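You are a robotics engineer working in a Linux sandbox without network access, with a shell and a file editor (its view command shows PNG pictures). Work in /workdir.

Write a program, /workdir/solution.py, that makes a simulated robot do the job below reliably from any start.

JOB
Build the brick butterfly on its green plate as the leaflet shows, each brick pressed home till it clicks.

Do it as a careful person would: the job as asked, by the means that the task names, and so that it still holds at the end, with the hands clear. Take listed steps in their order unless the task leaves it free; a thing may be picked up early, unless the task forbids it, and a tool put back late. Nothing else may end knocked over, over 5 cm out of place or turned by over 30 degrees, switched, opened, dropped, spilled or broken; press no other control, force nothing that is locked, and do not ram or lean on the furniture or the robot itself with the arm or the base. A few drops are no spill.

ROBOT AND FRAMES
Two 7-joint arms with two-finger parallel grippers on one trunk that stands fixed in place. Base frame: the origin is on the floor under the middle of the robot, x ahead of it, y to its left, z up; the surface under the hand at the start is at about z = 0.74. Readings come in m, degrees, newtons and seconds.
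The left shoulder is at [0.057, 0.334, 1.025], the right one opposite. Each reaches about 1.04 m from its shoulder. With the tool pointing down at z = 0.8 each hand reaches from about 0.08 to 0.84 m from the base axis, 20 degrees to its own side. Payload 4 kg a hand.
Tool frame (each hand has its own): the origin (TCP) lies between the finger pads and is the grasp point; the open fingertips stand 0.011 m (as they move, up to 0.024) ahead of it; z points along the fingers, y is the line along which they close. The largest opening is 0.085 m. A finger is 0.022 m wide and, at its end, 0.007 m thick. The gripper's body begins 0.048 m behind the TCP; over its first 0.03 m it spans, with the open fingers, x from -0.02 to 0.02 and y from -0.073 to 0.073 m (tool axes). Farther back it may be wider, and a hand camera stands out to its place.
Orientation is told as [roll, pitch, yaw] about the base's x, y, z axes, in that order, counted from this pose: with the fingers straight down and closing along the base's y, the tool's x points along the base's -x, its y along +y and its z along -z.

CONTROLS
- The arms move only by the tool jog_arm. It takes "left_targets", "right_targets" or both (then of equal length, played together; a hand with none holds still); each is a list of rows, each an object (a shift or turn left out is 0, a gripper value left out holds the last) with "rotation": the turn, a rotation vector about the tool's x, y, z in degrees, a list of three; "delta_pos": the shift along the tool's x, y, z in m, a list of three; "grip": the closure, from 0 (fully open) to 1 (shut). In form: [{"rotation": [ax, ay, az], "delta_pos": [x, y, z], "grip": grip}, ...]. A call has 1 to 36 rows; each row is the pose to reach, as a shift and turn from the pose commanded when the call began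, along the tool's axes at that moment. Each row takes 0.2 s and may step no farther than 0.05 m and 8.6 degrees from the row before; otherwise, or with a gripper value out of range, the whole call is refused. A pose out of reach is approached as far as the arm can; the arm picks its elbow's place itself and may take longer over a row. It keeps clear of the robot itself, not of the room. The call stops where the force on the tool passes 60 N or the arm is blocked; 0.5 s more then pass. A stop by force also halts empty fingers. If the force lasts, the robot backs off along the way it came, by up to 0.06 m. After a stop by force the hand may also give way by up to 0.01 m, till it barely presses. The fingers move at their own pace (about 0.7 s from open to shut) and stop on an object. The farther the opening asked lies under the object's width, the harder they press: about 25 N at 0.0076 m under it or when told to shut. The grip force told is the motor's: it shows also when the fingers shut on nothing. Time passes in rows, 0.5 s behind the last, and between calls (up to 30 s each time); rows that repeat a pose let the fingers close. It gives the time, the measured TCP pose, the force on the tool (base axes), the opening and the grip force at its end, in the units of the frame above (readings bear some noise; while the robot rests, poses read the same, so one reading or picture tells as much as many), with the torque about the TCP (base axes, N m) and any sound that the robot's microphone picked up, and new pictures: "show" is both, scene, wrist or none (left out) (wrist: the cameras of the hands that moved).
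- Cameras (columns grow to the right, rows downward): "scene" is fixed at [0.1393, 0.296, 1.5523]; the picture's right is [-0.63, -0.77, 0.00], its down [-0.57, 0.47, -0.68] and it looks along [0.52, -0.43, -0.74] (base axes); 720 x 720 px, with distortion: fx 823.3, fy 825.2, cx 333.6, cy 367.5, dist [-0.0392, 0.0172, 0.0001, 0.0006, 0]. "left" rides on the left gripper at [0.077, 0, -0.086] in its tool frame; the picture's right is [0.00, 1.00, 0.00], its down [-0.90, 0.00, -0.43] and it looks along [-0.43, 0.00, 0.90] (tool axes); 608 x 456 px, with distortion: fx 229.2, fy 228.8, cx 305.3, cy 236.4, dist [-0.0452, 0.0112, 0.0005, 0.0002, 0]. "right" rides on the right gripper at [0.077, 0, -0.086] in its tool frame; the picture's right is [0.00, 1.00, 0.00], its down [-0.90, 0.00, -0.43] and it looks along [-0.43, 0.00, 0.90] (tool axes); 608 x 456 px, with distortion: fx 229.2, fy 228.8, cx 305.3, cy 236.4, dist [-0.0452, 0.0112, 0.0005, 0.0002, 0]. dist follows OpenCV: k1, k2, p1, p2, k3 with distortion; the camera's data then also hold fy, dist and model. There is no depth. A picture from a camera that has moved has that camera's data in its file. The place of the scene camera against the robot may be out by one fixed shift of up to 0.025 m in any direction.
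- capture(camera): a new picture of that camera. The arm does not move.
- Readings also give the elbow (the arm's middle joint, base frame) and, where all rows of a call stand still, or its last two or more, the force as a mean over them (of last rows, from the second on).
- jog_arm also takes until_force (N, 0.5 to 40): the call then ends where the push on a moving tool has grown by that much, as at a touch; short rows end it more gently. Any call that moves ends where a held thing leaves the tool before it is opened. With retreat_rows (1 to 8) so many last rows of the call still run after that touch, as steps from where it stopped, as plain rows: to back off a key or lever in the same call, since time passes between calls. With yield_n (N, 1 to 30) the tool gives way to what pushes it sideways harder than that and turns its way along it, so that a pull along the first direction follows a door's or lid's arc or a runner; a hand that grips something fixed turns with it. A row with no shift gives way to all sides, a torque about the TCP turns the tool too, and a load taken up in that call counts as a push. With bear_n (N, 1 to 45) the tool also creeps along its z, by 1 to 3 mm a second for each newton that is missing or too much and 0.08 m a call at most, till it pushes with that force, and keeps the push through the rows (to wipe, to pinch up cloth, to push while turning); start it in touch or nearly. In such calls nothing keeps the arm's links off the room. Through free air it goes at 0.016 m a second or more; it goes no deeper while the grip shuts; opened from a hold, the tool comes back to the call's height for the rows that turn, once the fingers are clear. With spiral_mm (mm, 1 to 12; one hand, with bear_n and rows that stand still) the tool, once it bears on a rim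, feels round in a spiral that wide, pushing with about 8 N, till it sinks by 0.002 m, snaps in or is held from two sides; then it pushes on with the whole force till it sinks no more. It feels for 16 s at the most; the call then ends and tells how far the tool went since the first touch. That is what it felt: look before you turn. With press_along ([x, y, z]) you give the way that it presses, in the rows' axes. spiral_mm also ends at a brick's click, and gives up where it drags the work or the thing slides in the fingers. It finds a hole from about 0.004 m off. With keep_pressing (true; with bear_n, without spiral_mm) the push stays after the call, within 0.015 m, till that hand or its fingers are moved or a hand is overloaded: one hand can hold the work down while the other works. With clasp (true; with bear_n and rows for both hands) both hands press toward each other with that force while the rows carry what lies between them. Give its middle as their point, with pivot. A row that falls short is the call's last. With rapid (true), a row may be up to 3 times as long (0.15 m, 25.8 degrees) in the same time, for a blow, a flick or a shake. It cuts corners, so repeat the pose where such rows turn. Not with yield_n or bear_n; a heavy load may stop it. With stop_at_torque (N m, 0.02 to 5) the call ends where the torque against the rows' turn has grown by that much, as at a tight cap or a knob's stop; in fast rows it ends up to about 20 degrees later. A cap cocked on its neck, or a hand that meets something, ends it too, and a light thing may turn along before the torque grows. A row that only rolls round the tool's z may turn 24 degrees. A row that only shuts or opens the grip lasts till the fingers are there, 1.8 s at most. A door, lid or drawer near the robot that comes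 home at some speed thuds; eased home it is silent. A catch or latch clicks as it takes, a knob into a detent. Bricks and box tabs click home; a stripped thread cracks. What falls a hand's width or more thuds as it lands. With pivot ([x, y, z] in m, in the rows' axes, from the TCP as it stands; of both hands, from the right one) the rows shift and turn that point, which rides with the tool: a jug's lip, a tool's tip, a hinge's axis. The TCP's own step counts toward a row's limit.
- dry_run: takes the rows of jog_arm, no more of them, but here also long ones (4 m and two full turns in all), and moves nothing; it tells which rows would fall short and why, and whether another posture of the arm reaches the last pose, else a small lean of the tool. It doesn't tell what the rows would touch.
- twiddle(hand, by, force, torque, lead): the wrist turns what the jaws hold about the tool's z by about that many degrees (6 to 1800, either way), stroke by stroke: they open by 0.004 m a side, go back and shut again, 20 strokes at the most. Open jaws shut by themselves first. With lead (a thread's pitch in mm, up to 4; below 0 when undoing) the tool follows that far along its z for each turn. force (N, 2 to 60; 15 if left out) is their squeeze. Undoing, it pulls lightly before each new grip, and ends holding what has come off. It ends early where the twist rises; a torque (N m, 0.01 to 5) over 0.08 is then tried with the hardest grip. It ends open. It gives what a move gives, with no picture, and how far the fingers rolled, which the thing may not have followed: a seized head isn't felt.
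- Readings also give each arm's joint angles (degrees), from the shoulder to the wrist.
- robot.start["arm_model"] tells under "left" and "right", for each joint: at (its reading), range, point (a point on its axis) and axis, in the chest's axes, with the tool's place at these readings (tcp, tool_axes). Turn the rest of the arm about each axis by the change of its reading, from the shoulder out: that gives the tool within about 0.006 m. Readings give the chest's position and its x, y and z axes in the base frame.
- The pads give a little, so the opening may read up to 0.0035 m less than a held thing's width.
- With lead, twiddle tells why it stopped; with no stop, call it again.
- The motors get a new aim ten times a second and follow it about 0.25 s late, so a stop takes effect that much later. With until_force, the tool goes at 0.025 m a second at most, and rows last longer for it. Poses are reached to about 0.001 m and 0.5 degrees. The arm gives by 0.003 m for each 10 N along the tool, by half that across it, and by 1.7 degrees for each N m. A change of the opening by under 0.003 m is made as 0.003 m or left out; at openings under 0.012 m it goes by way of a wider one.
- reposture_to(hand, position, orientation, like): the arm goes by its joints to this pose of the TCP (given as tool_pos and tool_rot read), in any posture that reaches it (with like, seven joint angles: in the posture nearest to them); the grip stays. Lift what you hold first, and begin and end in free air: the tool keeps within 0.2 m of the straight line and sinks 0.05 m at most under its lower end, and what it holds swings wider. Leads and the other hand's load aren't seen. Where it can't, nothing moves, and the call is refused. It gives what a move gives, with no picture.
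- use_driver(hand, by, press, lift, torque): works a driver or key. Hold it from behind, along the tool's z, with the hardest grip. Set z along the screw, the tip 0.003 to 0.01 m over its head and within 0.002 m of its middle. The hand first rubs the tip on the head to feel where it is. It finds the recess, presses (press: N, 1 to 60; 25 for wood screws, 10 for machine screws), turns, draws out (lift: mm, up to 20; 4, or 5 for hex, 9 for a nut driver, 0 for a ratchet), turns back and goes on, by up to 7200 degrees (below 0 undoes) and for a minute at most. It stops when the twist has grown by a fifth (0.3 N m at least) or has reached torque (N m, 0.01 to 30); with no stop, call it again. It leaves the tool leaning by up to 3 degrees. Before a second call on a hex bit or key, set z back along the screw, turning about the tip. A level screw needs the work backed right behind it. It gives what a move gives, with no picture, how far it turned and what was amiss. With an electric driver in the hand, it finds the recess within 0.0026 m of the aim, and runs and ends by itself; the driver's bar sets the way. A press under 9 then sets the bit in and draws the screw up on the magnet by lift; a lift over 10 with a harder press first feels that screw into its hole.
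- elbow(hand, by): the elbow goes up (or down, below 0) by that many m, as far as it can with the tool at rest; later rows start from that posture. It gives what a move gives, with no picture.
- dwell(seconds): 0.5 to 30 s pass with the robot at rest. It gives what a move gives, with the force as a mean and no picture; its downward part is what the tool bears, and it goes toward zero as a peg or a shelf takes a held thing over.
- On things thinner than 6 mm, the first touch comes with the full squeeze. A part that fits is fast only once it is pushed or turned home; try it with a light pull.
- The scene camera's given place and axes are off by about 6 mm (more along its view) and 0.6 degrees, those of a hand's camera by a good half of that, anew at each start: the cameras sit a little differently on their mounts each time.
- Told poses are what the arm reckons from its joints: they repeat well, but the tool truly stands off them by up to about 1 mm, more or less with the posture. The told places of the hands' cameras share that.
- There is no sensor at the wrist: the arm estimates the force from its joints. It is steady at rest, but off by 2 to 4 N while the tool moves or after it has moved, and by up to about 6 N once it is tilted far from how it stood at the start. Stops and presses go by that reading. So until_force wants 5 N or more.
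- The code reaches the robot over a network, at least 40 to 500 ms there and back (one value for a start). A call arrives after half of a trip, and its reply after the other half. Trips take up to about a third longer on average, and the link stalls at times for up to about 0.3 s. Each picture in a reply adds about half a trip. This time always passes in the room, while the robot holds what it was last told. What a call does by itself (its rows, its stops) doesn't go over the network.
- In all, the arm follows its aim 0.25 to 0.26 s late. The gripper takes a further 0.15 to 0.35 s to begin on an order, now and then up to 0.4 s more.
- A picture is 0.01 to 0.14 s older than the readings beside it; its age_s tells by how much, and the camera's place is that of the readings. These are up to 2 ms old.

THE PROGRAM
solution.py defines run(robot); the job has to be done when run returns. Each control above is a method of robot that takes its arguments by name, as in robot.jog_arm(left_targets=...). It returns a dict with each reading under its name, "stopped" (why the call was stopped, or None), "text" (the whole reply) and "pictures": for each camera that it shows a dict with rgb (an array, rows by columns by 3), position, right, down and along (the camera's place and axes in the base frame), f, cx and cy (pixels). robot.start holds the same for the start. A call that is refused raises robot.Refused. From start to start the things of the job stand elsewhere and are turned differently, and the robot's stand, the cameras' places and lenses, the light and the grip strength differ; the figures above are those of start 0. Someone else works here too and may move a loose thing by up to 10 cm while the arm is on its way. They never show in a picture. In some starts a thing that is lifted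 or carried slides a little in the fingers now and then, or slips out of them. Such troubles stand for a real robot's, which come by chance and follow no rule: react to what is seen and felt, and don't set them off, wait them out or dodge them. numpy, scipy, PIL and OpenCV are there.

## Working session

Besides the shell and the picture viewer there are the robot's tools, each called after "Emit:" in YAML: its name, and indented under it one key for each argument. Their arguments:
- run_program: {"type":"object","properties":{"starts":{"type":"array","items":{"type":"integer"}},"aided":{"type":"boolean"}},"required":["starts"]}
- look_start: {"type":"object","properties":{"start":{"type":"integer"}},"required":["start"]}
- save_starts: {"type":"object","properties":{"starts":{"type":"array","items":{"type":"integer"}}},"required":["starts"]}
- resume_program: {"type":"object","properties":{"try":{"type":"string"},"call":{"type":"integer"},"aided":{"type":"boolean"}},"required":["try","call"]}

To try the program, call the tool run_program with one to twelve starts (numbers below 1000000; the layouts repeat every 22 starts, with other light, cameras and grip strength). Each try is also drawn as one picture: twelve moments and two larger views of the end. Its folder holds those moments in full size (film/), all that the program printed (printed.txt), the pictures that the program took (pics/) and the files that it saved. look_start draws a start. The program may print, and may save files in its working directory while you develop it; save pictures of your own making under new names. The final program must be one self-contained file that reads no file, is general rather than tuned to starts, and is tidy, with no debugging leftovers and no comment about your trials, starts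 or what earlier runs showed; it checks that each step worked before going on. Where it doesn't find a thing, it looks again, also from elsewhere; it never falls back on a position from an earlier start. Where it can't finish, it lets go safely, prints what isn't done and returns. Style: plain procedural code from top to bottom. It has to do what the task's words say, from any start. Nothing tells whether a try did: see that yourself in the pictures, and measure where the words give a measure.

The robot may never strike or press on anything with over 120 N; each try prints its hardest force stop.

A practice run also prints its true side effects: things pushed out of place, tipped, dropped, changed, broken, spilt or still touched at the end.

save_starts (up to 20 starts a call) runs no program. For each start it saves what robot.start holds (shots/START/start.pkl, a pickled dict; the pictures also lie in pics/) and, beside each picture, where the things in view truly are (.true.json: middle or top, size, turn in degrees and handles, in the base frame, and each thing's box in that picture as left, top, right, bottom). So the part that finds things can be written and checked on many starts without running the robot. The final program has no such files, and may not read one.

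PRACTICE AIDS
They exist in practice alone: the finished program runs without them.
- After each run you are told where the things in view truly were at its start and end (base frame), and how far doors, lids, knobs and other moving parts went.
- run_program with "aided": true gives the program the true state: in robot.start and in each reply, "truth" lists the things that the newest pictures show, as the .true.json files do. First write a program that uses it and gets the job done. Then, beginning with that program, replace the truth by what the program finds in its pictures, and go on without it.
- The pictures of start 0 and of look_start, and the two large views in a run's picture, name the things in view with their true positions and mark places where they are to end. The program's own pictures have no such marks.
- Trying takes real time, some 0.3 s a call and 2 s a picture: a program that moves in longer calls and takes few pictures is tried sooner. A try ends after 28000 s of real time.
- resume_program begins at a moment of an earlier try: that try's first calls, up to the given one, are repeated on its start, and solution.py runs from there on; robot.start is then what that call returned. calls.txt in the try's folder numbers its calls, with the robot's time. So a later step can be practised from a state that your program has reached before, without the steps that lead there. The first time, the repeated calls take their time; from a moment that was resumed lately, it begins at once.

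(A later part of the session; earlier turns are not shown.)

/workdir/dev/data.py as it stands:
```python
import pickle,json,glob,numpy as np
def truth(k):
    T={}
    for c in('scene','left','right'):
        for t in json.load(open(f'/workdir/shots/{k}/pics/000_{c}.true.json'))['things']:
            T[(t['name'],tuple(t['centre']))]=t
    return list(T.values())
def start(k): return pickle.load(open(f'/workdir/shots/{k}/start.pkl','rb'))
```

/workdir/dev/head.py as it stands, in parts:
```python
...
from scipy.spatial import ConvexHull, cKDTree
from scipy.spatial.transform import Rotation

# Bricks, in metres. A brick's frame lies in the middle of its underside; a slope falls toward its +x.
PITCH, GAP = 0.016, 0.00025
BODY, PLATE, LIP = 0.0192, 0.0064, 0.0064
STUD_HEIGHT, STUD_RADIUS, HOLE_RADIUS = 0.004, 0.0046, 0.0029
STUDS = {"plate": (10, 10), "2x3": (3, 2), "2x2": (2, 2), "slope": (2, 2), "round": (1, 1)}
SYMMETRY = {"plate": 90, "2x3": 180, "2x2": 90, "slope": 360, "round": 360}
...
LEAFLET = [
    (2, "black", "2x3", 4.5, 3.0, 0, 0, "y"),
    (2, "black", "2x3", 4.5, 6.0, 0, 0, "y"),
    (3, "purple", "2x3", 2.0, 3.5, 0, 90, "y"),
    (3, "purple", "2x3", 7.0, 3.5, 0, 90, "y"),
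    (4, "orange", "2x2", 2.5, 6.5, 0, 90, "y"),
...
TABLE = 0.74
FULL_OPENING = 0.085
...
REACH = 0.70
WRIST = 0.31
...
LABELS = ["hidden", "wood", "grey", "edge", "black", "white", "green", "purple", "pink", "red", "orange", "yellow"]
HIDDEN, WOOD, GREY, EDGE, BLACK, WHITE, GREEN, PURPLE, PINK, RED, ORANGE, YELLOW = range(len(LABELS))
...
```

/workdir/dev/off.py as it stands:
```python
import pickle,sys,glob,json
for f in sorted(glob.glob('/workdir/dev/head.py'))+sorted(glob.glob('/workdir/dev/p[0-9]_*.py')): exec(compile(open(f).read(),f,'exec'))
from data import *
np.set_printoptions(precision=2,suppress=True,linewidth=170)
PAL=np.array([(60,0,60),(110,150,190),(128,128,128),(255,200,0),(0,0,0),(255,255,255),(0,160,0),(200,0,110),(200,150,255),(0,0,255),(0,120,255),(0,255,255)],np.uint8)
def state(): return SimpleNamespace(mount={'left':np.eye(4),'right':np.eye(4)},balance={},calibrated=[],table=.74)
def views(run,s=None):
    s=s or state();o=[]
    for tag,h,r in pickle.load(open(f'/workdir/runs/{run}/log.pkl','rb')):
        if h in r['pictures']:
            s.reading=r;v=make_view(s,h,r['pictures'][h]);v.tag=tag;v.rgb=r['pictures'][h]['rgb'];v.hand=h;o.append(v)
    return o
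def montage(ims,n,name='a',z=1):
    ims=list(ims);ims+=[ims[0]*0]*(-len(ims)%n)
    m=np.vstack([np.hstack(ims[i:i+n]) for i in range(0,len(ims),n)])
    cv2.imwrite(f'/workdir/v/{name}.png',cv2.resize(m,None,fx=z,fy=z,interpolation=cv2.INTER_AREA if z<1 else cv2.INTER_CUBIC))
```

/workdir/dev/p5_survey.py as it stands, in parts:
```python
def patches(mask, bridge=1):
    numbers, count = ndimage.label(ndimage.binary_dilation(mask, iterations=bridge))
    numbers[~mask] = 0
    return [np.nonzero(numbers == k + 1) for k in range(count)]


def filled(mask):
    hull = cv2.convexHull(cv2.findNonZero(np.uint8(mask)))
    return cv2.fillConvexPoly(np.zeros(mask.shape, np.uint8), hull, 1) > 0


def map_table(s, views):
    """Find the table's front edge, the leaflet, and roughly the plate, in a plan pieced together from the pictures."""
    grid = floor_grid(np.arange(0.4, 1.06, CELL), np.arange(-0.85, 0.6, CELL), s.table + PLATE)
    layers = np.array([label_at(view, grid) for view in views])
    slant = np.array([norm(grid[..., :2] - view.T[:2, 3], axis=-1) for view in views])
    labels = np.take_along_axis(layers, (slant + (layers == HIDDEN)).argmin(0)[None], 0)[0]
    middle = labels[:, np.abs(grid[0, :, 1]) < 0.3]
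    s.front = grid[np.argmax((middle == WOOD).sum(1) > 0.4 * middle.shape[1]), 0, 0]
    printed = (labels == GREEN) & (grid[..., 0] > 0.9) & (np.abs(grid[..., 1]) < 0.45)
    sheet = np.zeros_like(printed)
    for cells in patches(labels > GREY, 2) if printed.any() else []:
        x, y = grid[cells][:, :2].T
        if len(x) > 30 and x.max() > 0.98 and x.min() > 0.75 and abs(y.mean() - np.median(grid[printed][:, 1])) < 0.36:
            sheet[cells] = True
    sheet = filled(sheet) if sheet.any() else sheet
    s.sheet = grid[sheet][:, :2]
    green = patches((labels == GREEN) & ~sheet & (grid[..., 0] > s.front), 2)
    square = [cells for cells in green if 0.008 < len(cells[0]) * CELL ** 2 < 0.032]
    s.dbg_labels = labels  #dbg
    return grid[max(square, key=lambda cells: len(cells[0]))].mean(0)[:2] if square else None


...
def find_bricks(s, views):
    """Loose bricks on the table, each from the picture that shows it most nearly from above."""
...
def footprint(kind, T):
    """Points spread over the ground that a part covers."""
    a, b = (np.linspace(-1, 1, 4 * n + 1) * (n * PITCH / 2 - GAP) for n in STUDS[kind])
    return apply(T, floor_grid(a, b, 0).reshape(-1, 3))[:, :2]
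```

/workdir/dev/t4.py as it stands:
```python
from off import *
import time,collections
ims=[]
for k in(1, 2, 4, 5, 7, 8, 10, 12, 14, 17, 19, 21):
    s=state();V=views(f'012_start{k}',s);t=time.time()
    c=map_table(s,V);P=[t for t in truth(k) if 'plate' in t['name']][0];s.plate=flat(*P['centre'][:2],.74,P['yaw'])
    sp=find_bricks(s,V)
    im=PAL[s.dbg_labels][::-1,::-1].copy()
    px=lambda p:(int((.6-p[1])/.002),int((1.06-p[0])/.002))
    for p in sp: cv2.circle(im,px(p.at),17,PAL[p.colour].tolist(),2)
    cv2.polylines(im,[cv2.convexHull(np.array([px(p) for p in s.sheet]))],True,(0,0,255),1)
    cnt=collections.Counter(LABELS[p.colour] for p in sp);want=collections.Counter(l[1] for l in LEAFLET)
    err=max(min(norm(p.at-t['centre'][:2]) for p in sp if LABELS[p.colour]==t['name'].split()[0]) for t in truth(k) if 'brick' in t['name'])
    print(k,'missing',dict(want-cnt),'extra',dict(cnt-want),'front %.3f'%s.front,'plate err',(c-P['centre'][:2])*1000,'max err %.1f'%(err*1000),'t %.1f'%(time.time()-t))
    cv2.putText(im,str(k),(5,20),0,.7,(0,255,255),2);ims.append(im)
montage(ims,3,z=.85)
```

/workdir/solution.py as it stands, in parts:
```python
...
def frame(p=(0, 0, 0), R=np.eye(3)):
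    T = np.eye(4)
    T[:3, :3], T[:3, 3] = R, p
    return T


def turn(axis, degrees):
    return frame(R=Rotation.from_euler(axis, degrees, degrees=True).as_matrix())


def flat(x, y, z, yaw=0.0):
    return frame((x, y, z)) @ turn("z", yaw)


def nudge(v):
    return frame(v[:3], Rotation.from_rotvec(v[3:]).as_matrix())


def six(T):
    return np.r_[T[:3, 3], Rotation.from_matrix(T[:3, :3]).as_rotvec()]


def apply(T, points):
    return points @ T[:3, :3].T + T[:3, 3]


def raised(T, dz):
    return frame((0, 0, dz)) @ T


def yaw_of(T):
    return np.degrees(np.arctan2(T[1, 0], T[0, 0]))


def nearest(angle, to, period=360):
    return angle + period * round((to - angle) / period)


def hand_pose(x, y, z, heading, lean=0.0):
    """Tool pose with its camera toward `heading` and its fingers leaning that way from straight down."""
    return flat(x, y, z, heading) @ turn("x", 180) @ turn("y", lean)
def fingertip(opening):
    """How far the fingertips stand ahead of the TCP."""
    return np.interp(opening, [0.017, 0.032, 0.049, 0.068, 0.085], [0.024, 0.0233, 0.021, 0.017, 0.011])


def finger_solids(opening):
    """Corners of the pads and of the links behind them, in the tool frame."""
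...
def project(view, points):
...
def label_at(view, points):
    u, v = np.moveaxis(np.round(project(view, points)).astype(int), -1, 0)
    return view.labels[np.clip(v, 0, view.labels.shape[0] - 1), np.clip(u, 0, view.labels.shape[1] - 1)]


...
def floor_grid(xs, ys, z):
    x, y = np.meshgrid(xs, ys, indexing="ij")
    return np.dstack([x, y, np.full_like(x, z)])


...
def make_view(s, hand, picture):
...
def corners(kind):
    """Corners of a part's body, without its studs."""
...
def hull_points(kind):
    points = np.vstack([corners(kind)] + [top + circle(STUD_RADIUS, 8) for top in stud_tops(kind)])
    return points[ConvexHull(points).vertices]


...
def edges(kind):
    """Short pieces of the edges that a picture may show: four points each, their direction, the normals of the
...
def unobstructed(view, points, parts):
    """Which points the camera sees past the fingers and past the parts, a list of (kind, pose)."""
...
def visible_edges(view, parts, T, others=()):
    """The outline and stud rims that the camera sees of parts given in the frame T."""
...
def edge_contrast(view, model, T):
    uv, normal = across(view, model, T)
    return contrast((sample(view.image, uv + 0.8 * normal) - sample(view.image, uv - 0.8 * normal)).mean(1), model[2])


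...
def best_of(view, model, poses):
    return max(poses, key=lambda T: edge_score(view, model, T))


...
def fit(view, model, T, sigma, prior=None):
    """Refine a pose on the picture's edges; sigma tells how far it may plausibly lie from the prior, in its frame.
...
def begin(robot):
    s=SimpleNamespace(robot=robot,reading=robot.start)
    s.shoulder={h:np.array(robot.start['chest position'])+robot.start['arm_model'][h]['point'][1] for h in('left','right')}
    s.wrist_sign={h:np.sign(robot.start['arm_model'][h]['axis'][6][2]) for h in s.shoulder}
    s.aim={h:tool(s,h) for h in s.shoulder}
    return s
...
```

```bash
cd /workdir/dev && python - <<'E'
p=open('p5_survey.py').read()
p=p.replace('''    sheet = filled(sheet) if sheet.any() else sheet
''','''    if sheet.any():
        columns = sheet.any(0)
        slope, offset = theilslopes(grid[sheet.argmax(0)[columns], 0, 0], grid[0, columns, 1], method="joint")[:2]
        sheet = filled(sheet & (grid[..., 0] > slope * grid[..., 1] + offset - 0.006))
''')
open('p5_survey.py','w').write(p)
h=open('head.py').read().replace("import Rotation\n","import Rotation\nfrom scipy.stats import theilslopes\n");open('head.py','w').write(h)
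E
python t4.py | cut -c1-60
cat > p4_move.py <<'E'
def tool(s, hand):
    R = Rotation.from_euler("xyz", s.reading[hand + "_tool_rot"], degrees=True).as_matrix()
    return frame(s.reading[hand + "_tool_pos"], R @ np.diag([-1.0, 1.0, -1.0]))


def bearing(s, hand, p):
    d = p[:2] - s.shoulder[hand][:2]
    return np.degrees(np.arctan2(d[1], d[0]))


def radius(s, hand, p):
    return norm(p[..., :2] - s.shoulder[hand][:2], axis=-1)


def heading_of(T):
    return np.degrees(np.arctan2(T[0, 1], -T[1, 1]))


def reachable(s, hand, T):
    return norm(T[:3, 3] - WRIST * T[:3, 2] - s.shoulder[hand]) < REACH + 0.005


def path(s, hand, goals, step):
    """Poses one row apart through the goals; the wrist turns the way that keeps it off its stop."""
    poses, A = [], s.aim[hand]
    ha = nearest(heading_of(A), bearing(s, hand, A[:3, 3]) + s.wrist_sign[hand] * s.reading[hand + "_joint angles"][6])
    for B in goals:
        hb = nearest(heading_of(B), bearing(s, hand, B[:3, 3]))
        ta, tb = (frame(R=(turn("z", -h) @ T)[:3, :3]) for h, T in ((ha, A), (hb, B)))
        tilt, shift = six(inv(ta) @ tb), B[:3, 3] - A[:3, 3]
        angle = np.hypot(hb - ha, np.degrees(norm(tilt)))
        n = max(1, int(np.ceil(max(norm(shift) / step, angle / 8))))
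        for k in np.arange(1, n + 1) / n:
            poses.append(flat(*(A[:3, 3] + k * shift), ha + k * (hb - ha)) @ ta @ nudge(k * tilt))
        A, ha = B, hb
    return poses


def move(s, hand, *goals, step=0.04, rest=1, opening=None, **options):
    """Move through the goals. Returns whether the hand got there without being stopped or falling short."""
    poses = path(s, hand, goals, step)
    poses += [poses[-1] if poses else s.aim[hand]] * rest
    while poses:
        back = inv(s.aim[hand])
        steps = [six(back @ T) for T in poses[:36]]
        count = next((k for k, v in enumerate(steps) if norm(v[3:]) > 2.9), len(steps))
        rows = [{"delta_pos": v[:3].tolist(), "rotation": np.degrees(v[3:]).tolist()} for v in steps[:count]]
        if opening is not None:
            rows[0]["grip"] = float(np.clip(1 - opening / FULL_OPENING, 0, 1))
        s.aim[hand], poses = poses[count - 1], poses[count:]
        s.reading = s.robot.jog_arm(**{hand + "_targets": rows}, **options)
        s.clicked |= "click" in s.reading["text"]
        note(s, hand)  #dbg
        off = six(inv(s.aim[hand]) @ tool(s, hand))
        in_air = bool(goals) and not options
        if s.reading["stopped"] or in_air and (norm(off[:3]) > 0.002 or norm(off[3:]) > 0.02):
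            s.aim[hand] = tool(s, hand)
            return False
        if in_air:
            s.aim[hand] = s.aim[hand] @ nudge(0.2 * off)
    return True


def sink(s, hand, z, force=7, step=0.005):
    """Lower the hand to the height z, or till it meets something. Returns how far above z it stands."""
    goal = raised(s.aim[hand], z - s.aim[hand][2, 3])
    if not move(s, hand, goal, step=step, until_force=force):
        s.aim[hand] = raised(goal, s.aim[hand][2, 3] - z)
    return tool(s, hand)[2, 3] - z


def lift(s, hand, dz, step=0.01):
    move(s, hand, raised(s.aim[hand], dz), step=step)


def set_fingers(s, hand, opening):
    move(s, hand, opening=opening, rest=2)
    return s.reading[hand + "_width"]


def drawn_in(s, hand, T):
    """The nearest place to T where the hand may turn any way."""
    p, shoulder = T[:3, 3].copy(), s.shoulder[hand]
    p[:2] = shoulder[:2] + (p - shoulder)[:2] * min(1, REACH / radius(s, hand, p))
    p[1] = np.clip(p[1], -0.55, 0.55)
    return frame(p, T[:3, :3])


def travel(s, hand, goal, opening=None):
    """Go to a pose, as low as the bricks and the model allow, after the other hand has made room."""
    if s.working not in (None, hand):
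        park(s, s.working)
    s.working = hand
    for _ in range(3):
        stops = [s.aim[hand], drawn_in(s, hand, s.aim[hand]), drawn_in(s, hand, goal), goal]
        z = s.table + BODY + STUD_HEIGHT + 0.05
        if s.plate is not None:
            line = np.vstack([np.linspace(A[:2, 3], B[:2, 3], 40) for A, B in zip(stops, stops[1:])])
            if norm(line - s.plate[:2, 3], axis=1).min() < 0.16:
                z = max(z, s.table + model_height(s) + 0.05)
        if move(s, hand, *[raised(T, max(0, z - T[2, 3])) for T in stops], goal, opening=opening, rest=2):
            return True
    return False


def park(s, hand):
    x, y, _ = s.shoulder[hand]
    s.working = None
    travel(s, hand, hand_pose(x + 0.36, 1.35 * y, s.table + 0.26, 0))
    s.working = None


def look(s, hand):
    s.reading = s.robot.capture(camera=hand)
    view = make_view(s, hand, s.reading["pictures"][hand])
    keep(s, hand, view)  #dbg
    return view


def leaned(s, hand, point, heading, ahead, leans=(0, 15, 25, 35, 45)):
    """The most upright pose within reach that has the point so far ahead of the TCP, or None."""
    poses = (hand_pose(*point, heading, lean) @ frame((0, 0, -ahead)) for lean in leans)
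    return next((T for T in poses if reachable(s, hand, T)), None)
E
cat > p6_find.py <<'E'
def model_parts(s):
    return [("plate", np.eye(4))] + [(place.kind, place.T) for place in s.built]


def model_height(s):
    return max(T[2, 3] + hull_points(kind)[:, 2].max() for kind, T in model_parts(s))


def misfits(s, view, T, others=()):
    """How many cells of the plate, and of a ring around it, show another colour than the model has there."""
    cells = floor_grid(*[(np.arange(12) - 5.5) * PITCH] * 2, 0).reshape(-1, 3)
    wanted = np.where(np.abs(cells).max(1) < 5 * PITCH, GREEN, WOOD)
    cells[wanted == GREEN, 2] = PLATE
    for place in s.built:
        inside = np.all(np.abs(apply(inv(place.T), cells)[:, :2]) < np.array(STUDS[place.kind]) * PITCH / 2, axis=1)
        wanted[inside], cells[inside, 2] = place.colour, place.T[2, 3] + BODY
        if place.kind == "slope":
            cells[inside & (apply(inv(place.T), cells)[:, 0] > 0), 2] -= (BODY - LIP) / 2
    points = apply(T, cells)
    seen = unobstructed(view, points, [(kind, T @ local) for kind, local in model_parts(s)] + list(others))
    labels = label_at(view, points)
    wrong = np.where(wanted == WOOD, labels == GREEN,
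                     (labels != wanted) & ((labels >= GREEN) | (labels == WOOD) & (wanted == GREEN)))
    return int(np.sum(wrong & seen & ~((wanted == ORANGE) & (labels == YELLOW))))


def track_plate(s, view, T, others=(), sigma=(0.005, 0.005, 0.0005, 0.003, 0.003, 0.05)):
    """The plate's pose in a picture, from a guess that is within a few millimetres; None if it isn't there."""
    parts = model_parts(s)
    model = visible_edges(view, parts, T, others)
    if len(model[0]) < 100:
        return None
    few = [column[::max(1, len(column) // 250)] for column in model]
    span = np.arange(-0.006, 0.0061, 0.0012)
    T = best_of(view, few, [T @ flat(x, y, 0, yaw) for x in span for y in span for yaw in (-3, -1.5, 0, 1.5, 3)])
    T, share = fit(view, visible_edges(view, parts, T, others), T, sigma)
    wrong = misfits(s, view, T, others)
    say("  plate", show(T), "share %.2f" % share, "wrong", wrong)  #dbg
    mark(view, visible_edges(view, parts, T, others), T)  #dbg
    return T if share > 0.45 and wrong <= 4 else None


def level(s, T):
    return flat(T[0, 3], T[1, 3], s.table, yaw_of(T))


def find_plate(s, view, near, yaw):
    """The plate's pose from its green outline; of its four turns, the one that suits the bricks on it and `yaw`."""
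    span = np.arange(-0.22, 0.22, 0.001)
    grid = floor_grid(near[0] + span, near[1] + span, s.table + PLATE)
    for cells in sorted(patches(label_at(view, grid) == GREEN, 6), key=lambda cells: -len(cells[0]))[:2]:
        centre, size, angle = cv2.minAreaRect(np.float32(grid[cells][:, :2]))
        say("  green square", centre, size, angle)  #dbg
        if np.abs(np.array(size) - 10 * PITCH).max() < 0.012:
            poses = [flat(*centre, s.table, nearest(angle, yaw, 90) + more) for more in (0, 90, -90, 180)]
            T = track_plate(s, view, min(poses, key=lambda T: misfits(s, view, T)))
            return None if T is None else level(s, T)
    return None


def overview(s, near, yaw):
    """Look down on the plate, from more than one place if need be, and note where it lies."""
    hand = s.builder
    for back, side, height in ((0.085, 0, 0.13), (0.1, 0.04, 0.2), (0.12, -0.06, 0.24)):
        travel(s, hand, drawn_in(s, hand, hand_pose(near[0] - back, near[1] + side, s.table + height, 0, 25)))
        view = look(s, hand)
        T = find_plate(s, view, near, yaw)
        if T is not None:
            s.plate = T
            return view
    return None


def survey(s):
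    """Look the whole table over from above, and note the plate and the loose bricks."""
    views, near, far = [], (0.5, 20), (0.68, 30)
    sway = 0.03 * (s.surveys % 3 - 1) * (s.surveys > 0)
    s.surveys += 1
    for hand, stops in (("left", [(near, 0.08), (far, 0.08), (far, 0.3), (near, 0.3)]),
                        ("right", [(near, -0.34), (near, -0.52), (far, -0.52), (far, -0.34), (far, -0.13), (near, -0.13)])):
        for (x, lean), y in stops:
            travel(s, hand, hand_pose(x, y + sway, s.table + 0.22, 0, lean), opening=FULL_OPENING)
            views.append(look(s, hand))
    centre = map_table(s, views)
    if centre is None:
        return False
    s.builder = s.builder or min(s.shoulder, key=lambda hand: radius(s, hand, centre))
    if overview(s, centre, 0 if s.plate is None else yaw_of(s.plate)) is None:
        return False
    s.loose = find_bricks(s, views)
    s.span = min([b.at[1] for b in s.loose] + [s.span[0]]), max([b.at[1] for b in s.loose] + [s.span[1]])
    say("survey", len(s.loose), "front", s.front, [(LABELS[b.colour], (b.at * 1000).round()) for b in s.loose])  #dbg
    return True


def silhouette_matches(view, colour, kind, poses):
    """For each pose, how well its outline covers the colour once it is shifted over the table, and that shifted pose."""
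    worth = np.full(len(LABELS), -1, np.float32)
    worth[[HIDDEN, GREY, EDGE, BLACK, WHITE]] = 0, 0.2, 0.1, 0, 0.3
    worth[YELLOW] = 0.5 if colour == ORANGE else -1
    worth[colour] = 1
    middle = poses[0][:3, 3] + (0, 0, BODY / 2)
    per_metre = (project(view, middle + np.eye(3)[:2] * 1e-3) - project(view, middle)).T / 1e-3
    play = int(0.014 * norm(per_metre, axis=0).max())
    margin = 400
    picture = np.pad(worth[view.labels], margin)
    matches = []
    for T in poses:
        uv = project(view, apply(T, hull_points(kind))).clip(-100, np.array(view.labels.shape[::-1]) + 100)
        (u, v), (w, h) = uv.min(0).astype(int), np.ptp(uv, axis=0).astype(int) + 2
        stencil = cv2.fillConvexPoly(np.zeros((h, w), np.float32), cv2.convexHull(np.int32((uv - (u, v)) * 16)), 1, cv2.LINE_8, 4)
        window = picture[margin + v - play:margin + v + h + play, margin + u - play:margin + u + w + play]
        _, score, _, at = cv2.minMaxLoc(cv2.matchTemplate(window, stencil, cv2.TM_CCORR))
        shift = np.linalg.solve(per_metre, np.array(at) - play)
        matches.append((score / abs(np.linalg.det(per_metre)), frame((*shift, 0)) @ T))
    return matches


def stud_contrast(view, kind, T):
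    """How clearly each stud's rim shows."""
    model = [column[edges(kind)[3]] for column in (edges(kind)[0], edges(kind)[1], edges(kind)[3])]
    seen = (label_at(view, apply(T, model[0].mean(1))) != HIDDEN).reshape(-1, 12)
    return (edge_contrast(view, model, T).clip(-40, 40).reshape(-1, 12) * seen).sum(1) / np.maximum(seen.sum(1), 6)


def identify(s, view, colour, at):
    """The kind and pose of the upright brick of that colour at about that place, or None."""
    readings = []
    for kind in sorted({place.kind for place in s.places if place.colour == colour}):
        yaws = [0] if kind == "round" else np.arange(0, SYMMETRY[kind], 5)
        matches = silhouette_matches(view, colour, kind, [flat(*at, s.table, yaw) for yaw in yaws])
        first = max(range(len(matches)), key=lambda k: matches[k][0])
        for k in range(first, first + len(matches), 18):
            cover, T = max((matches[j % len(matches)] for j in range(k - 3, k + 4)), key=lambda match: match[0])
            model = visible_edges(view, [(kind, np.eye(4))], T)
            if len(model[0]) < 10:
                continue
            span = np.arange(-0.003, 0.0031, 0.001)
            T = best_of(view, model, [T @ flat(x, y, 0, yaw) for x in span for y in span for yaw in (-5, 0, 5)])
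            turnable = 1e-4 if kind == "round" else 0.2
            T, share = fit(view, visible_edges(view, [(kind, np.eye(4))], T), T, (0.005, 0.005, 0.001, 0.004, 0.004, turnable))
            readings.append(SimpleNamespace(kind=kind, T=T, cover=cover, share=share, studs=stud_contrast(view, kind, T)))
    if not readings:
        return None
    clear = max(max(r.studs.mean() for r in readings), 2)
    for r in readings:
        r.score = np.sum(np.minimum(r.studs / clear, 1) - 0.4) + 4 * r.share + r.cover / 4e-4
    best = max(readings, key=lambda r: r.score)
    say("  identify", LABELS[colour], *["| %s %s sc %.1f cov %.1f sh %.2f st %s" % (r.kind, show(r.T)[[0, 1, 2, 5]].round(1), r.score, r.cover * 1e4, r.share, r.studs.round().astype(int)) for r in sorted(readings, key=lambda r: -r.score)[:2]])  #dbg
    mark(view, visible_edges(view, [(best.kind, np.eye(4))], best.T), best.T)  #dbg
    area = np.prod(STUDS[best.kind]) * PITCH ** 2
    return best if best.share > 0.5 and best.cover > 0.3 * area and best.studs.mean() > 1.5 else None


def note_brick(s, brick, kind, T):
    brick.kind, brick.T, brick.at, brick.cells = kind, level(s, T), T[:2, 3], footprint(kind, T)


def inspect(s, hand, brick, heading):
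    """Look at a loose brick from close by, and note its kind and pose. Returns whether it is there."""
    pose = leaned(s, hand, (*brick.at, s.table + 0.012), heading, 0.065)
    if pose is None or not travel(s, hand, pose @ frame((-0.02, 0, 0)), opening=FULL_OPENING):
        return False
    seen = identify(s, look(s, hand), brick.colour, brick.at)
    if seen is not None:
        note_brick(s, brick, seen.kind, seen.T)
    return seen is not None


def calibrate(s):
    """Find how the building hand's camera really sits on its mount, by looking at the plate from several sides."""
    hand, sights = s.builder, []
    ahead = bearing(s, hand, s.plate[:3, 3])
    for along, side, height, heading in ((0, 0.04, 0.1, 90), (-0.05, -0.04, 0.085, 0), (0, 0.04, 0.085, 0), (0, -0.04, 0.1, -90)):
        x, y, z = apply(flat(*s.plate[:3, 3], ahead), np.array([along, side, height]))
        travel(s, hand, hand_pose(x, y, z, ahead + heading), opening=FULL_OPENING)
        view = look(s, hand)
        T = track_plate(s, view, s.plate, sigma=(0.01, 0.01, 0.01, 0.03, 0.03, 0.05))
        if T is None:
            return False
        sights.append((view.T @ inv(s.mount[hand]), inv(view.T) @ T))

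    def errors(x):
        plate = inv(s.plate @ flat(x[6], x[7], 0, x[8]))
        misses = [six(plate @ camera @ nudge(x[:6]) @ seen) * np.repeat([1000, 200], 3) for camera, seen in sights]
        return np.r_[np.ravel(misses), x[:3] * 50, x[3:6] * 30]

    x = least_squares(errors, np.zeros(9), x_scale=[0.001] * 8 + [1]).x
    say("calibration", x[:3] * 1000, np.degrees(x[3:6]), "worst", np.abs(errors(x)).max())  #dbg
    if np.abs(errors(x)).max() > 1.5:
        return False
    s.mount[hand], s.plate = nudge(x[:6]), s.plate @ flat(x[6], x[7], 0, x[8])
    s.calibrated.append(hand)
    return True
E
cat > p7_handle.py <<'E'
def obstacles(s, without=None):
    """Points on top of all that stands on the table, and along the limits of the room that is known to be free."""
    tops = [(brick.cells, BODY + STUD_HEIGHT) for brick in s.loose if brick is not without]
    tops += [(footprint(kind, s.plate @ T), T[2, 3] + hull_points(kind)[:, 2].max()) for kind, T in model_parts(s)]
    sheet = s.sheet[::7]
    tops += [(sheet + (height * np.tan(np.radians(30)), 0), height + 0.01) for height in (0, 0.03, 0.06, 0.1, 0.15)]
    tops += [(np.c_[np.arange(0.4, 1, 0.01), np.full(60, y)], 0.3) for y in (s.span[0] - 0.1, s.span[1] + 0.1)]
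    return np.vstack([np.c_[points, np.full(len(points), s.table + height)] for points, height in tops])


def clearance(points, G, opening):
    """The gap between the points and all that the hand sweeps on its way straight down to G."""
    body = [(x, y, z) for x in (-0.045, 0.045) for y in (-0.06, 0.06) for z in (-0.08, -0.2)]
    camera = [(x, y, z) for x in (0, 0.105) for y in (-0.035, 0.035) for z in (-0.07, -0.13)]
    near, gap = points[norm(points[:, :2] - G[:2, 3], axis=1) < 0.2], 0.01
    for solid in finger_solids(opening) + [np.array(body), np.array(camera)]:
        solid = apply(G, solid)
        planes = ConvexHull(np.vstack([solid, solid + (0, 0, 0.4)])).equations
        gap = min(gap, (near @ planes[:, :3].T + planes[:, 3]).max(1).min(initial=1))
    return gap


def grip_width(kind, axis):
    return 2 * STUD_RADIUS if axis == "studs" else STUDS[kind][axis == "y"] * PITCH - 2 * GAP


def grip_pose(s, hand, brick, axis, heading, building):
    """Where the hand stands to take the brick. To build it stays upright and leaves the brick's lower part free."""
    tip = fingertip(grip_width(brick.kind, axis))
    if axis == "studs":
        return leaned(s, hand, apply(brick.T, np.array([-PITCH / 2, 0, BODY + 0.0003])), heading, tip, (0,))
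    if building:
        return leaned(s, hand, brick.T[:3, 3] + (0, 0, 0.0082), heading, tip, (0,))
    G = leaned(s, hand, brick.T[:3, 3] + (0, 0, 0.013), heading, tip - 0.006)
    if G is not None:
        G = raised(G, brick.T[2, 3] + 0.0025 - apply(G, finger_solids(grip_width(brick.kind, axis))[0])[:, 2].min())
    return G


def strain(s, hand, G):
    """How near a pose comes to the wrist's stop, from 0 (far from it) to 1."""
    return (abs(nearest(heading_of(G) - bearing(s, hand, G[:3, 3]), 0)) / 180) ** 4


def best_grip(s, hands, brick, place=None):
    """The easiest grip with room for the fingers: one that suits the brick's place, or else any."""
    points, grips = obstacles(s, brick), []
    axes = "y" if brick.kind == "round" else "xy" if place is None or brick.kind == "2x2" else [place.grip]
    for hand in hands:
        for axis in axes:
            first = yaw_of(brick.T) + (0 if axis == "y" else 90)
            for heading in first + np.arange(0, 360, 20 if brick.kind == "round" else 180):
                G = grip_pose(s, hand, brick, axis, heading, place is not None)
                if G is None or strain(s, hand, G) > 0.6:
                    continue
                cost = np.degrees(np.arccos(min(1, -G[2, 2]))) / 45 + strain(s, hand, G) + 0.8 * (hand != s.builder)
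                if place is not None and brick.kind == "slope":
                    cost += strain(s, hand, s.plate @ place.T @ inv(brick.T) @ G)
                cost += 0.8 * (brick.kind == "slope" and axis == "x")
                for play in (0.008, 0.005, 0.003):
                    opening = grip_width(brick.kind, axis) + 2 * play
                    gap = clearance(points, G, opening)
                    if gap > 0.001:
                        grips.append(SimpleNamespace(hand=hand, G=G, axis=axis, opening=opening,
                                                     cost=cost + (0.008 - play) * 150 + max(0, 0.005 - gap) * 150))
    return min(grips, key=lambda grip: grip.cost, default=None)


def holding(s, held):
    return abs(s.reading[held.hand + "_width"] - held.width) < 0.004


def pick(s, brick, grip, place=None):
    """Take a brick off the table. Returns what the hand holds, or None."""
    hand, kind = grip.hand, brick.kind
    if not inspect(s, hand, brick, heading_of(grip.G)) or brick.kind != kind:
        brick.T = None
        return None
    heading = heading_of(grip.G)
    if kind != "round":
        heading = nearest(yaw_of(brick.T), heading, 90)
    G = grip_pose(s, hand, brick, grip.axis, heading, place is not None)
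    if G is None or abs(heading - heading_of(grip.G)) > 15:
        return None
    move(s, hand, raised(G, max(0.03, s.aim[hand][2, 3] - G[2, 3])), raised(G, 0.024), opening=grip.opening, rest=4)
    short = sink(s, hand, G[2, 3])
    held = SimpleNamespace(hand=hand, brick=brick, width=grip_width(kind, grip.axis), opening=grip.opening,
                           T=inv(raised(G, short)) @ (flat(*brick.T[:3, 3], heading) if kind == "round" else brick.T))
    if short < 0.003:
        set_fingers(s, hand, 0)
    say("  pick", hand, grip.axis, show(G), "short %.1f" % (short * 1000), "width", s.reading[hand + "_width"], s.reading[hand + "_finger_force"])  #dbg
    if short >= 0.003 or not holding(s, held):
        set_fingers(s, hand, grip.opening)
        lift(s, hand, 0.04)
        brick.T = None
        return None
    s.loose.remove(brick)
    s.held = held
    lift(s, hand, 0.035)
    return held


def free_spot(s, held, keep_out):
    """A tool pose that sets the held brick down with room around it, within the builder's reach if there is one."""
    hand, start = held.hand, s.aim[held.hand]
    points = np.vstack([obstacles(s)[:, :2], *keep_out])
    spots = floor_grid(np.arange(s.front + 0.035, 0.8, 0.008), np.arange(s.span[0], s.span[1], 0.008), s.table).reshape(-1, 3)
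    room = cKDTree(points).query(spots[:, :2])[0] - norm(corners(held.brick.kind)[:, :2], axis=1).max()
    beyond = np.maximum(0, radius(s, s.builder, spots) - (REACH - 0.015))
    cost = (40 * np.maximum(0, 0.022 - room) + 6 * np.maximum(0, 0.035 - room) + 0.5 * (beyond > 0) + 3 * beyond
            + 0.3 * norm(spots[:, :2] - start[:2, 3], axis=1) + 3 * np.maximum(0, 0.16 - norm(spots - s.plate[:3, 3], axis=1)))
    points, B = obstacles(s), start @ held.T
    upright = frame(R=Rotation.align_vectors([[0, 0, 1]], [B[:3, 2]])[0].as_matrix() @ B[:3, :3]) @ inv(held.T)
    for k in np.argsort(cost)[:np.sum(room > 0.006)]:
        for more in (0, 30, -30, 60, -60, 90):
            G = frame(spots[k]) @ turn("z", bearing(s, hand, spots[k]) + more - heading_of(upright)) @ upright
            if room[k] > 0.006 and reachable(s, hand, G) and clearance(points, G, held.opening) > 0.003:
                return G
    return None


def put_down(s, held, keep_out=()):
    """Set the held brick on a free part of the table and let go."""
    hand, G = held.hand, free_spot(s, held, keep_out)
    if G is None:
        raise Stuck("there is no free place on the table")
    travel(s, hand, raised(G, 0.03))
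    if holding(s, held):
        short = sink(s, hand, G[2, 3] - 0.001)
        say("  put down", show(G), "short %.1f" % (short * 1000))  #dbg
        note_brick(s, held.brick, held.brick.kind, G @ held.T)
        s.loose.append(held.brick)
    set_fingers(s, hand, held.opening)
    s.held = None
    lift(s, hand, 0.04)


def examine(s, brick):
    """Make sure that the brick's kind and pose are known; one that isn't where it was seen is struck off."""
    if brick.T is None:
        hand = s.builder if radius(s, s.builder, brick.at) < 0.8 else min(s.shoulder, key=lambda h: radius(s, h, brick.at))
        if not any(inspect(s, hand, brick, bearing(s, hand, brick.at) + more) for more in (0, 35 if brick.at[1] < 0 else -35)):
            s.loose.remove(brick)
            s.stale = True
    return brick.T is not None


def ferry(s, brick, keep_out=()):
    """Move a brick to a free place nearer to the building hand."""
    grip = best_grip(s, s.shoulder, brick)
    say("ferry", LABELS[brick.colour], brick.kind, brick.at, grip and (grip.hand, grip.axis, grip.opening, grip.cost))  #dbg
    if grip is None:
        return False
    held = pick(s, brick, grip)
    if held is not None:
        put_down(s, held, [*keep_out, brick.cells])
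    return True


def fetch(s, place):
    """Get a brick for that place into the building hand, held as the place needs it."""
    for _ in range(25):
        bricks = [b for b in s.loose if b.colour == place.colour and b.kind in (None, place.kind)]
        if s.stale or not bricks:
            resurvey(s)
            continue
        brick = min(bricks, key=lambda b: radius(s, s.builder, b.at))
        if not examine(s, brick) or brick.kind != place.kind:
            continue
        grip = best_grip(s, [s.builder], brick, place)
        if grip is not None:
            if pick(s, brick, grip, place) is not None:
                return s.held
        elif not ferry(s, brick):
            neighbour = min((b for b in s.loose if b is not brick), key=lambda b: norm(b.at - brick.at), default=None)
            if neighbour is not None and examine(s, neighbour):
                ferry(s, neighbour)
    raise Stuck("no brick for it could be picked up")


def resurvey(s):
    s.stale = False
    if s.surveys > 14 or not any(survey(s) for _ in range(3)):
        raise Stuck("the plate or a brick can't be found")


def furthest_place(s, T):
    return radius(s, s.builder, apply(T, np.array([place.T[:3, 3] for place in s.places[len(s.built):]]))).max()


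def swept(s, shift):
    return np.vstack([footprint("plate", s.plate)[::3] + k * shift for k in np.linspace(0, 1, 2 + int(norm(shift) / 0.02))])


def in_the_way(s, shift):
    area = cKDTree(swept(s, shift))
    return [brick for brick in s.loose if area.query(brick.cells)[0].min() < 0.014]


def touch_plate(s):
    """Rest the fingertips on the free rows of the plate. Returns their height over the plate's studs, or None."""
    hand, top = s.builder, apply(s.plate, np.array([-4.3 * PITCH, 0, PLATE + STUD_HEIGHT]))
    G = leaned(s, hand, top, yaw_of(s.plate), fingertip(0.04))
    if G is None:
        G = leaned(s, hand, top, bearing(s, hand, top), fingertip(0.04))
    if G is None:
        return None
    G = raised(G, top[2] - apply(G, finger_solids(0.04)[0])[:, 2].min())
    travel(s, hand, raised(G, 0.025), opening=0.04)
    return sink(s, hand, G[2, 3] - 0.01, step=0.003) - 0.01


def bring_plate(s):
    """Slide the plate to where the hand can build on it upright, after clearing the bricks from its way."""
    for _ in range(20):
        if furthest_place(s, s.plate) < REACH + 0.005:
            return
        if s.stale:
            resurvey(s)
            continue
        shifts = floor_grid(np.arange(-0.24, 0.01, 0.01), np.arange(-0.2, 0.2, 0.02), 0).reshape(-1, 3)
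        edge = apply(s.plate, corners("plate"))[:, 0].min() - s.front
        shifts = [v[:2] for v in shifts if edge + v[0] > 0.01 and furthest_place(s, frame(v) @ s.plate) < REACH - 0.01]
        if not shifts:
            break
        shift = min(sorted(shifts, key=norm)[:60], key=lambda v: norm(v) + 0.05 * len(in_the_way(s, v)))
        blocking = sorted(in_the_way(s, shift), key=lambda b: -norm(b.at - s.plate[:2, 3]))
        say("bring plate", shift, len(blocking))  #dbg
        if blocking:
            any(not examine(s, brick) or ferry(s, brick, [swept(s, shift)]) for brick in blocking)
            continue
        before = s.plate[:2, 3]
        if overview(s, before, yaw_of(s.plate)) is None or norm(s.plate[:2, 3] - before) > 0.01:
            s.stale = True
            continue
        height = touch_plate(s)
        if height is not None and abs(height) < 0.005:
            pressed = raised(s.aim[s.builder], -0.004)
            move(s, s.builder, pressed, frame((*shift, 0)) @ pressed, step=0.006, yield_n=30)
        lift(s, s.builder, 0.04)
        s.stale = overview(s, before + shift, yaw_of(s.plate)) is None
    raise Stuck("the plate couldn't be brought within reach")
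E
cat > p8_build.py <<'E'
def see_held(s, view, held):
    """Measure how the brick sits in the fingers. Returns whether it is there and square enough to be set."""
    kind, part = held.brick.kind, [(held.brick.kind, held.T)]
    model = visible_edges(view, part, view.tool)
    if len(model[0]) < 10:
        return False
    shifts = [(x, 0, z) for x in np.arange(-0.005, 0.0051, 0.001) for z in np.arange(-0.004, 0.0041, 0.001)]
    start = best_of(view, model, [view.tool @ frame(v) for v in shifts])
    free, share = fit(view, model, start, (0.005, 0.0005, 0.005, 0.005, 0.1, 0.01))
    slide = six(inv(view.tool @ held.T) @ free @ held.T)
    firm, firm_share = fit(view, model, view.tool, (0.002, 0.0005, 0.0003, 0.004, 0.006, 0.008))
    say("  held free", slide[:3] * 1000, np.degrees(slide[3:]), "%.2f" % share, "firm", six(inv(view.tool) @ firm @ held.T)[:3] * 1000, np.degrees(six(inv(view.tool) @ firm)[3:]), "%.2f" % firm_share)  #dbg
    slid = share > firm_share + 0.1 or abs(slide[2]) > 0.0015 and share > firm_share
    T, share = (free, share) if slid else (firm, firm_share)
    mark(view, model, T)  #dbg
    held.seen = inv(view.tool) @ T @ held.T
    if slid:
        held.T = held.seen
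    return share > 0.45 and -held.seen[2, 2] > np.cos(np.radians(3)) and abs(slide[2]) < 0.003 + (not slid)


def standoff(s, place):
    """A small shift away from the bricks that the new one will stand next to, in the plate's frame."""
    def box(p):
        points = apply(p.T, corners(p.kind))
        return points.min(0), points.max(0)

    away, (low, high) = np.zeros(3), box(place)
    for other in s.built:
        other_low, other_high = box(other)
        gaps = np.maximum(low - other_high, other_low - high)
        if gaps.max() < 0.001 and np.sum(gaps < -0.005) == 2 and gaps[2] < -0.005:
            away[gaps.argmax()] += np.sign(low - other_low)[gaps.argmax()]
    return 0.002 * np.sign(away)


def seat_pose(s, place, held, shift=(0, 0, 0)):
    """The tool pose that has the held brick in its place, or so far from it along the plate's axes."""
    turns = np.arange(0, 360, 45 if place.kind == "round" else 180 if place.kind != "slope" else 360)
    return s.plate @ frame(shift) @ place.T @ turn("z", held.turn) @ inv(held.seen)


def choose_turn(s, place, held):
    """Of the ways round that the brick fits its place with the fingers where they have room, take the easiest."""
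    across = abs(held.T[1, 1]) > 0.7
    first = 90 if place.kind == "2x2" and not across else 0

    def effort(angle):
        held.turn = angle
        return strain(s, held.hand, seat_pose(s, place, held))

    held.turn = min([0] if place.kind == "slope" else [first, first + 180], key=effort)


def sight(s, place, held):
    """Measure the plate and the held brick in one picture. Returns what is amiss, if anything."""
    view = look(s, held.hand)
    if not holding(s, held):
        return "lost"
    if not see_held(s, view, held):
        return "askew"
    T = track_plate(s, view, s.plate, [(place.kind, view.tool @ held.seen)])
    if T is None:
        return "moved"
    s.plate = T
    return None


SEARCH = [(0, 0), (0, 0), (0.6, 0), (-0.6, 0), (0, 0.6), (0, -0.6), (0.8, 0.8), (-0.8, -0.8), (0.8, -0.8), (-0.8, 0.8)]


def press_home(s, place, held):
    """Set the held brick on its place and press till it clicks. Returns what was amiss, if anything."""
    hand, held.seen = held.hand, held.T
    choose_turn(s, place, held)
    above = max(model_height(s) - place.T[2, 3], STUD_HEIGHT) + 0.008
    travel(s, hand, seat_pose(s, place, held, standoff(s, place) + (0, 0, above)))
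    amiss = sight(s, place, held)
    for dx, dy in np.array(SEARCH) / 1000:
        if amiss:
            return amiss
        hover = STUD_HEIGHT + 0.004 + (BODY if place.grip == "studs" else 0)
        goal = seat_pose(s, place, held, standoff(s, place) + (0, 0, hover))
        move(s, hand, raised(goal, max(0, s.aim[hand][2, 3] - goal[2, 3])))
        if s.aim[hand][2, 3] > goal[2, 3] + 0.001 and sink(s, hand, goal[2, 3]) > 0.002:
            lift(s, hand, 0.01)
            amiss = sight(s, place, held)
            continue
        amiss = sight(s, place, held)
        if amiss:
            return amiss
        seat = seat_pose(s, place, held, (dx, dy, 0))
        s.clicked = False
        move(s, hand, raised(seat, hover - 0.001))
        off = apply(inv(s.plate @ place.T), (tool(s, hand) @ held.seen)[:3, 3])  #dbg
        height = sink(s, hand, seat[2, 3] - 0.006, step=0.002) - 0.006
        first = height, s.clicked, apply(inv(s.plate @ place.T), (tool(s, hand) @ held.seen)[:3, 3])  #dbg
        if not s.clicked and height < 0.0055:
            height = sink(s, hand, seat[2, 3] - 0.025, force=32, step=0.002) - 0.025
        say("  PRESS", place.kind, (dx, dy), "off", off[:2] * 1000, first[2][:2] * 1000, "h1 %.1f %s h2 %.1f" % (first[0] * 1000, first[1], height * 1000), "CLICK" if s.clicked else "miss")  #dbg
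        if s.clicked:
            move(s, hand, raised(s.aim[hand], tool(s, hand)[2, 3] - s.aim[hand][2, 3]), until_force=20)
            return None
        move(s, hand, raised(seat, hover), step=0.005)
    return "no click"


def add_brick(s, place):
    """Fetch a brick, press it home, let go and check it."""
    for _ in range(6):
        bring_plate(s)
        held = fetch(s, place)
        amiss = press_home(s, place, held)
        say("result", amiss)  #dbg
        if amiss is None:
            set_fingers(s, held.hand, held.width + 0.007)
            s.held = None
            s.built.append(place)
            lift(s, held.hand, 0.03, step=0.006)
            if overview(s, s.plate[:2, 3], yaw_of(s.plate)) is None:
                resurvey(s)
            return
        lift(s, held.hand, 0.03)
        if amiss == "lost":
            s.held = None
        else:
            if amiss == "moved":
                overview(s, s.plate[:2, 3], yaw_of(s.plate))
            put_down(s, held)
        s.stale = s.stale or amiss in ("lost", "moved")
    raise Stuck("the brick didn't go home")


def prepare(s):
    """Find everything, bring the plate within reach, and measure the table's height and the camera's mount."""
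    resurvey(s)
    for _ in range(3):
        bring_plate(s)
        height = touch_plate(s)
        say("touch", height)  #dbg
        lift(s, s.builder, 0.04)
        if height is not None and abs(height) < 0.005:
            s.table += height
            s.plate = level(s, s.plate)
            if calibrate(s):
                return
        resurvey(s)
    raise Stuck("the plate couldn't be measured")


def run(robot):
    arms = robot.start["arm_model"]
    s = SimpleNamespace(robot=robot, reading=robot.start, table=TABLE, plate=None, builder=None, working=None, held=None,
                        built=[], loose=[], calibrated=[], balance={}, surveys=0, stale=False, clicked=False, span=(-0.5, 0.3))
    s.shoulder = {hand: np.add(robot.start["chest position"], arms[hand]["point"][1]) for hand in ("left", "right")}
    s.wrist_sign = {hand: np.sign(arms[hand]["axis"][6][2]) for hand in s.shoulder}
    s.aim = {hand: tool(s, hand) for hand in s.shoulder}
    s.mount = {hand: np.eye(4) for hand in s.shoulder}
    s.places = [SimpleNamespace(step=step, colour=LABELS.index(colour), kind=kind, grip=grip,
                                T=flat((4.5 - row) * PITCH, (4.5 - column) * PITCH, PLATE + layer * BODY, yaw))
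                for step, colour, kind, column, row, layer, yaw, grip in LEAFLET]
    try:
        park(s, "right")
        prepare(s)
        for place in s.places:
            say("=====", len(s.built), LABELS[place.colour], place.kind)  #dbg
            add_brick(s, place)
        print("The butterfly is built.")
    except (Stuck, robot.Refused) as reason:
        print(f"Not done: {len(s.places) - len(s.built)} bricks are still missing, because {reason}.")
    finally:  #dbg
        save()  #dbg
    park(s, s.working)
E
cat >> head.py <<'E'


class Stuck(Exception):
    """The job can't be carried on."""
E
cat > rec.py <<'E'
import pickle
np.set_printoptions(precision=2, suppress=True, linewidth=400)
OUT=[];LOG=[];CALLS=[0,0]
def say(*a):
    if not OUT: OUT.append(open('out.txt','w'))
    print('[%d t%d]'%tuple(CALLS),*a,file=OUT[0],flush=True)
def show(T): return np.r_[T[:3,3]*1000,Rotation.from_matrix(T[:3,:3]).as_euler('xyz',degrees=True)]
def note(s,h):
    r=s.reading;CALLS[0]+=1;CALLS[1]=r['time']
    t=' | '.join(l[:130] for l in r['text'].split('\n') if not l.startswith(('time','left_','right_','chest','truth')) and 'joints allow' not in l and 'changed by as much' not in l and l.strip())
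    LOG.append(dict(call=CALLS[0],hand=h,reading={k:v for k,v in r.items() if k not in('pictures','text')}))
    off=norm(s.aim[h][:3,3]-tool(s,h)[:3,3])
    if t and t!='heard: click': say('    !',h,t,'off %.1f'%(off*1000))
def keep(s,h,view):
    r=s.reading;CALLS[0]+=1;CALLS[1]=r['time']
    view.rec=dict(call=CALLS[0],hand=h,reading={k:v for k,v in r.items() if k not in('pictures','text')},pic={k:v for k,v in r['pictures'][h].items() if k!='rgb'},marks=[],
        state=pickle.loads(pickle.dumps({k:v for k,v in vars(s).items() if k not in('robot','reading','places','dbg_labels','sheet')})))
    LOG.append(view.rec)
def mark(view,model,T):
    if hasattr(view,'rec') and len(model[0]): view.rec['marks'].append(project(view,apply(T,model[0])).astype(np.float32))
def save(): pickle.dump(LOG,open('log.pkl','wb'))
E
cat > build.py <<'E'
import glob,sys,os
os.chdir('/workdir/dev')
final='final' in sys.argv
parts=['head.py']+([] if final else ['rec.py'])+sorted(glob.glob('p[0-9]_*.py'))
src='\n\n\n'.join(open(p).read().strip('\n') for p in parts)+'\n'
if final: src=''.join(l for l in src.splitlines(True) if not l.rstrip().endswith('#dbg'))
open('/workdir/solution.py','w').write(src);compile(src,'solution.py','exec');print(len(src.splitlines()),'lines')
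E
python - <<'E'
o=open('/workdir/dev/off.py').read()
o=o.replace("sorted(glob.glob('/workdir/dev/head.py'))","['/workdir/dev/head.py','/workdir/dev/rec.py']").replace("from data import *","from data import *\ndef say(*a): print(*a)")
open('/workdir/dev/off.py','w').write(o)
E
python build.py
```

```text
1 missing {} extra {} front 0.494 plate err [-0.33 -2.58] ma
2 missing {} extra {} front 0.504 plate err [2.92 0.94] max 
4 missing {} extra {} front 0.498 plate err [0.56 4.03] max 
5 missing {} extra {} front 0.506 plate err [ 2.7  -0.62] ma
7 missing {} extra {} front 0.496 plate err [ 2.31 -2.47] ma
8 missing {} extra {} front 0.498 plate err [1.42 0.41] max 
10 missing {} extra {} front 0.498 plate err [-3.38  1.49] m
12 missing {} extra {} front 0.502 plate err [4.26 1.3 ] max
14 missing {} extra {} front 0.502 plate err [5.4  0.81] max
17 missing {} extra {'black': 1} front 0.496 plate err [-0.7
19 missing {} extra {} front 0.496 plate err [-0.43  1.63] m
21 missing {} extra {} front 0.496 plate err [-3.2  -2.58] m
1172 lines
```

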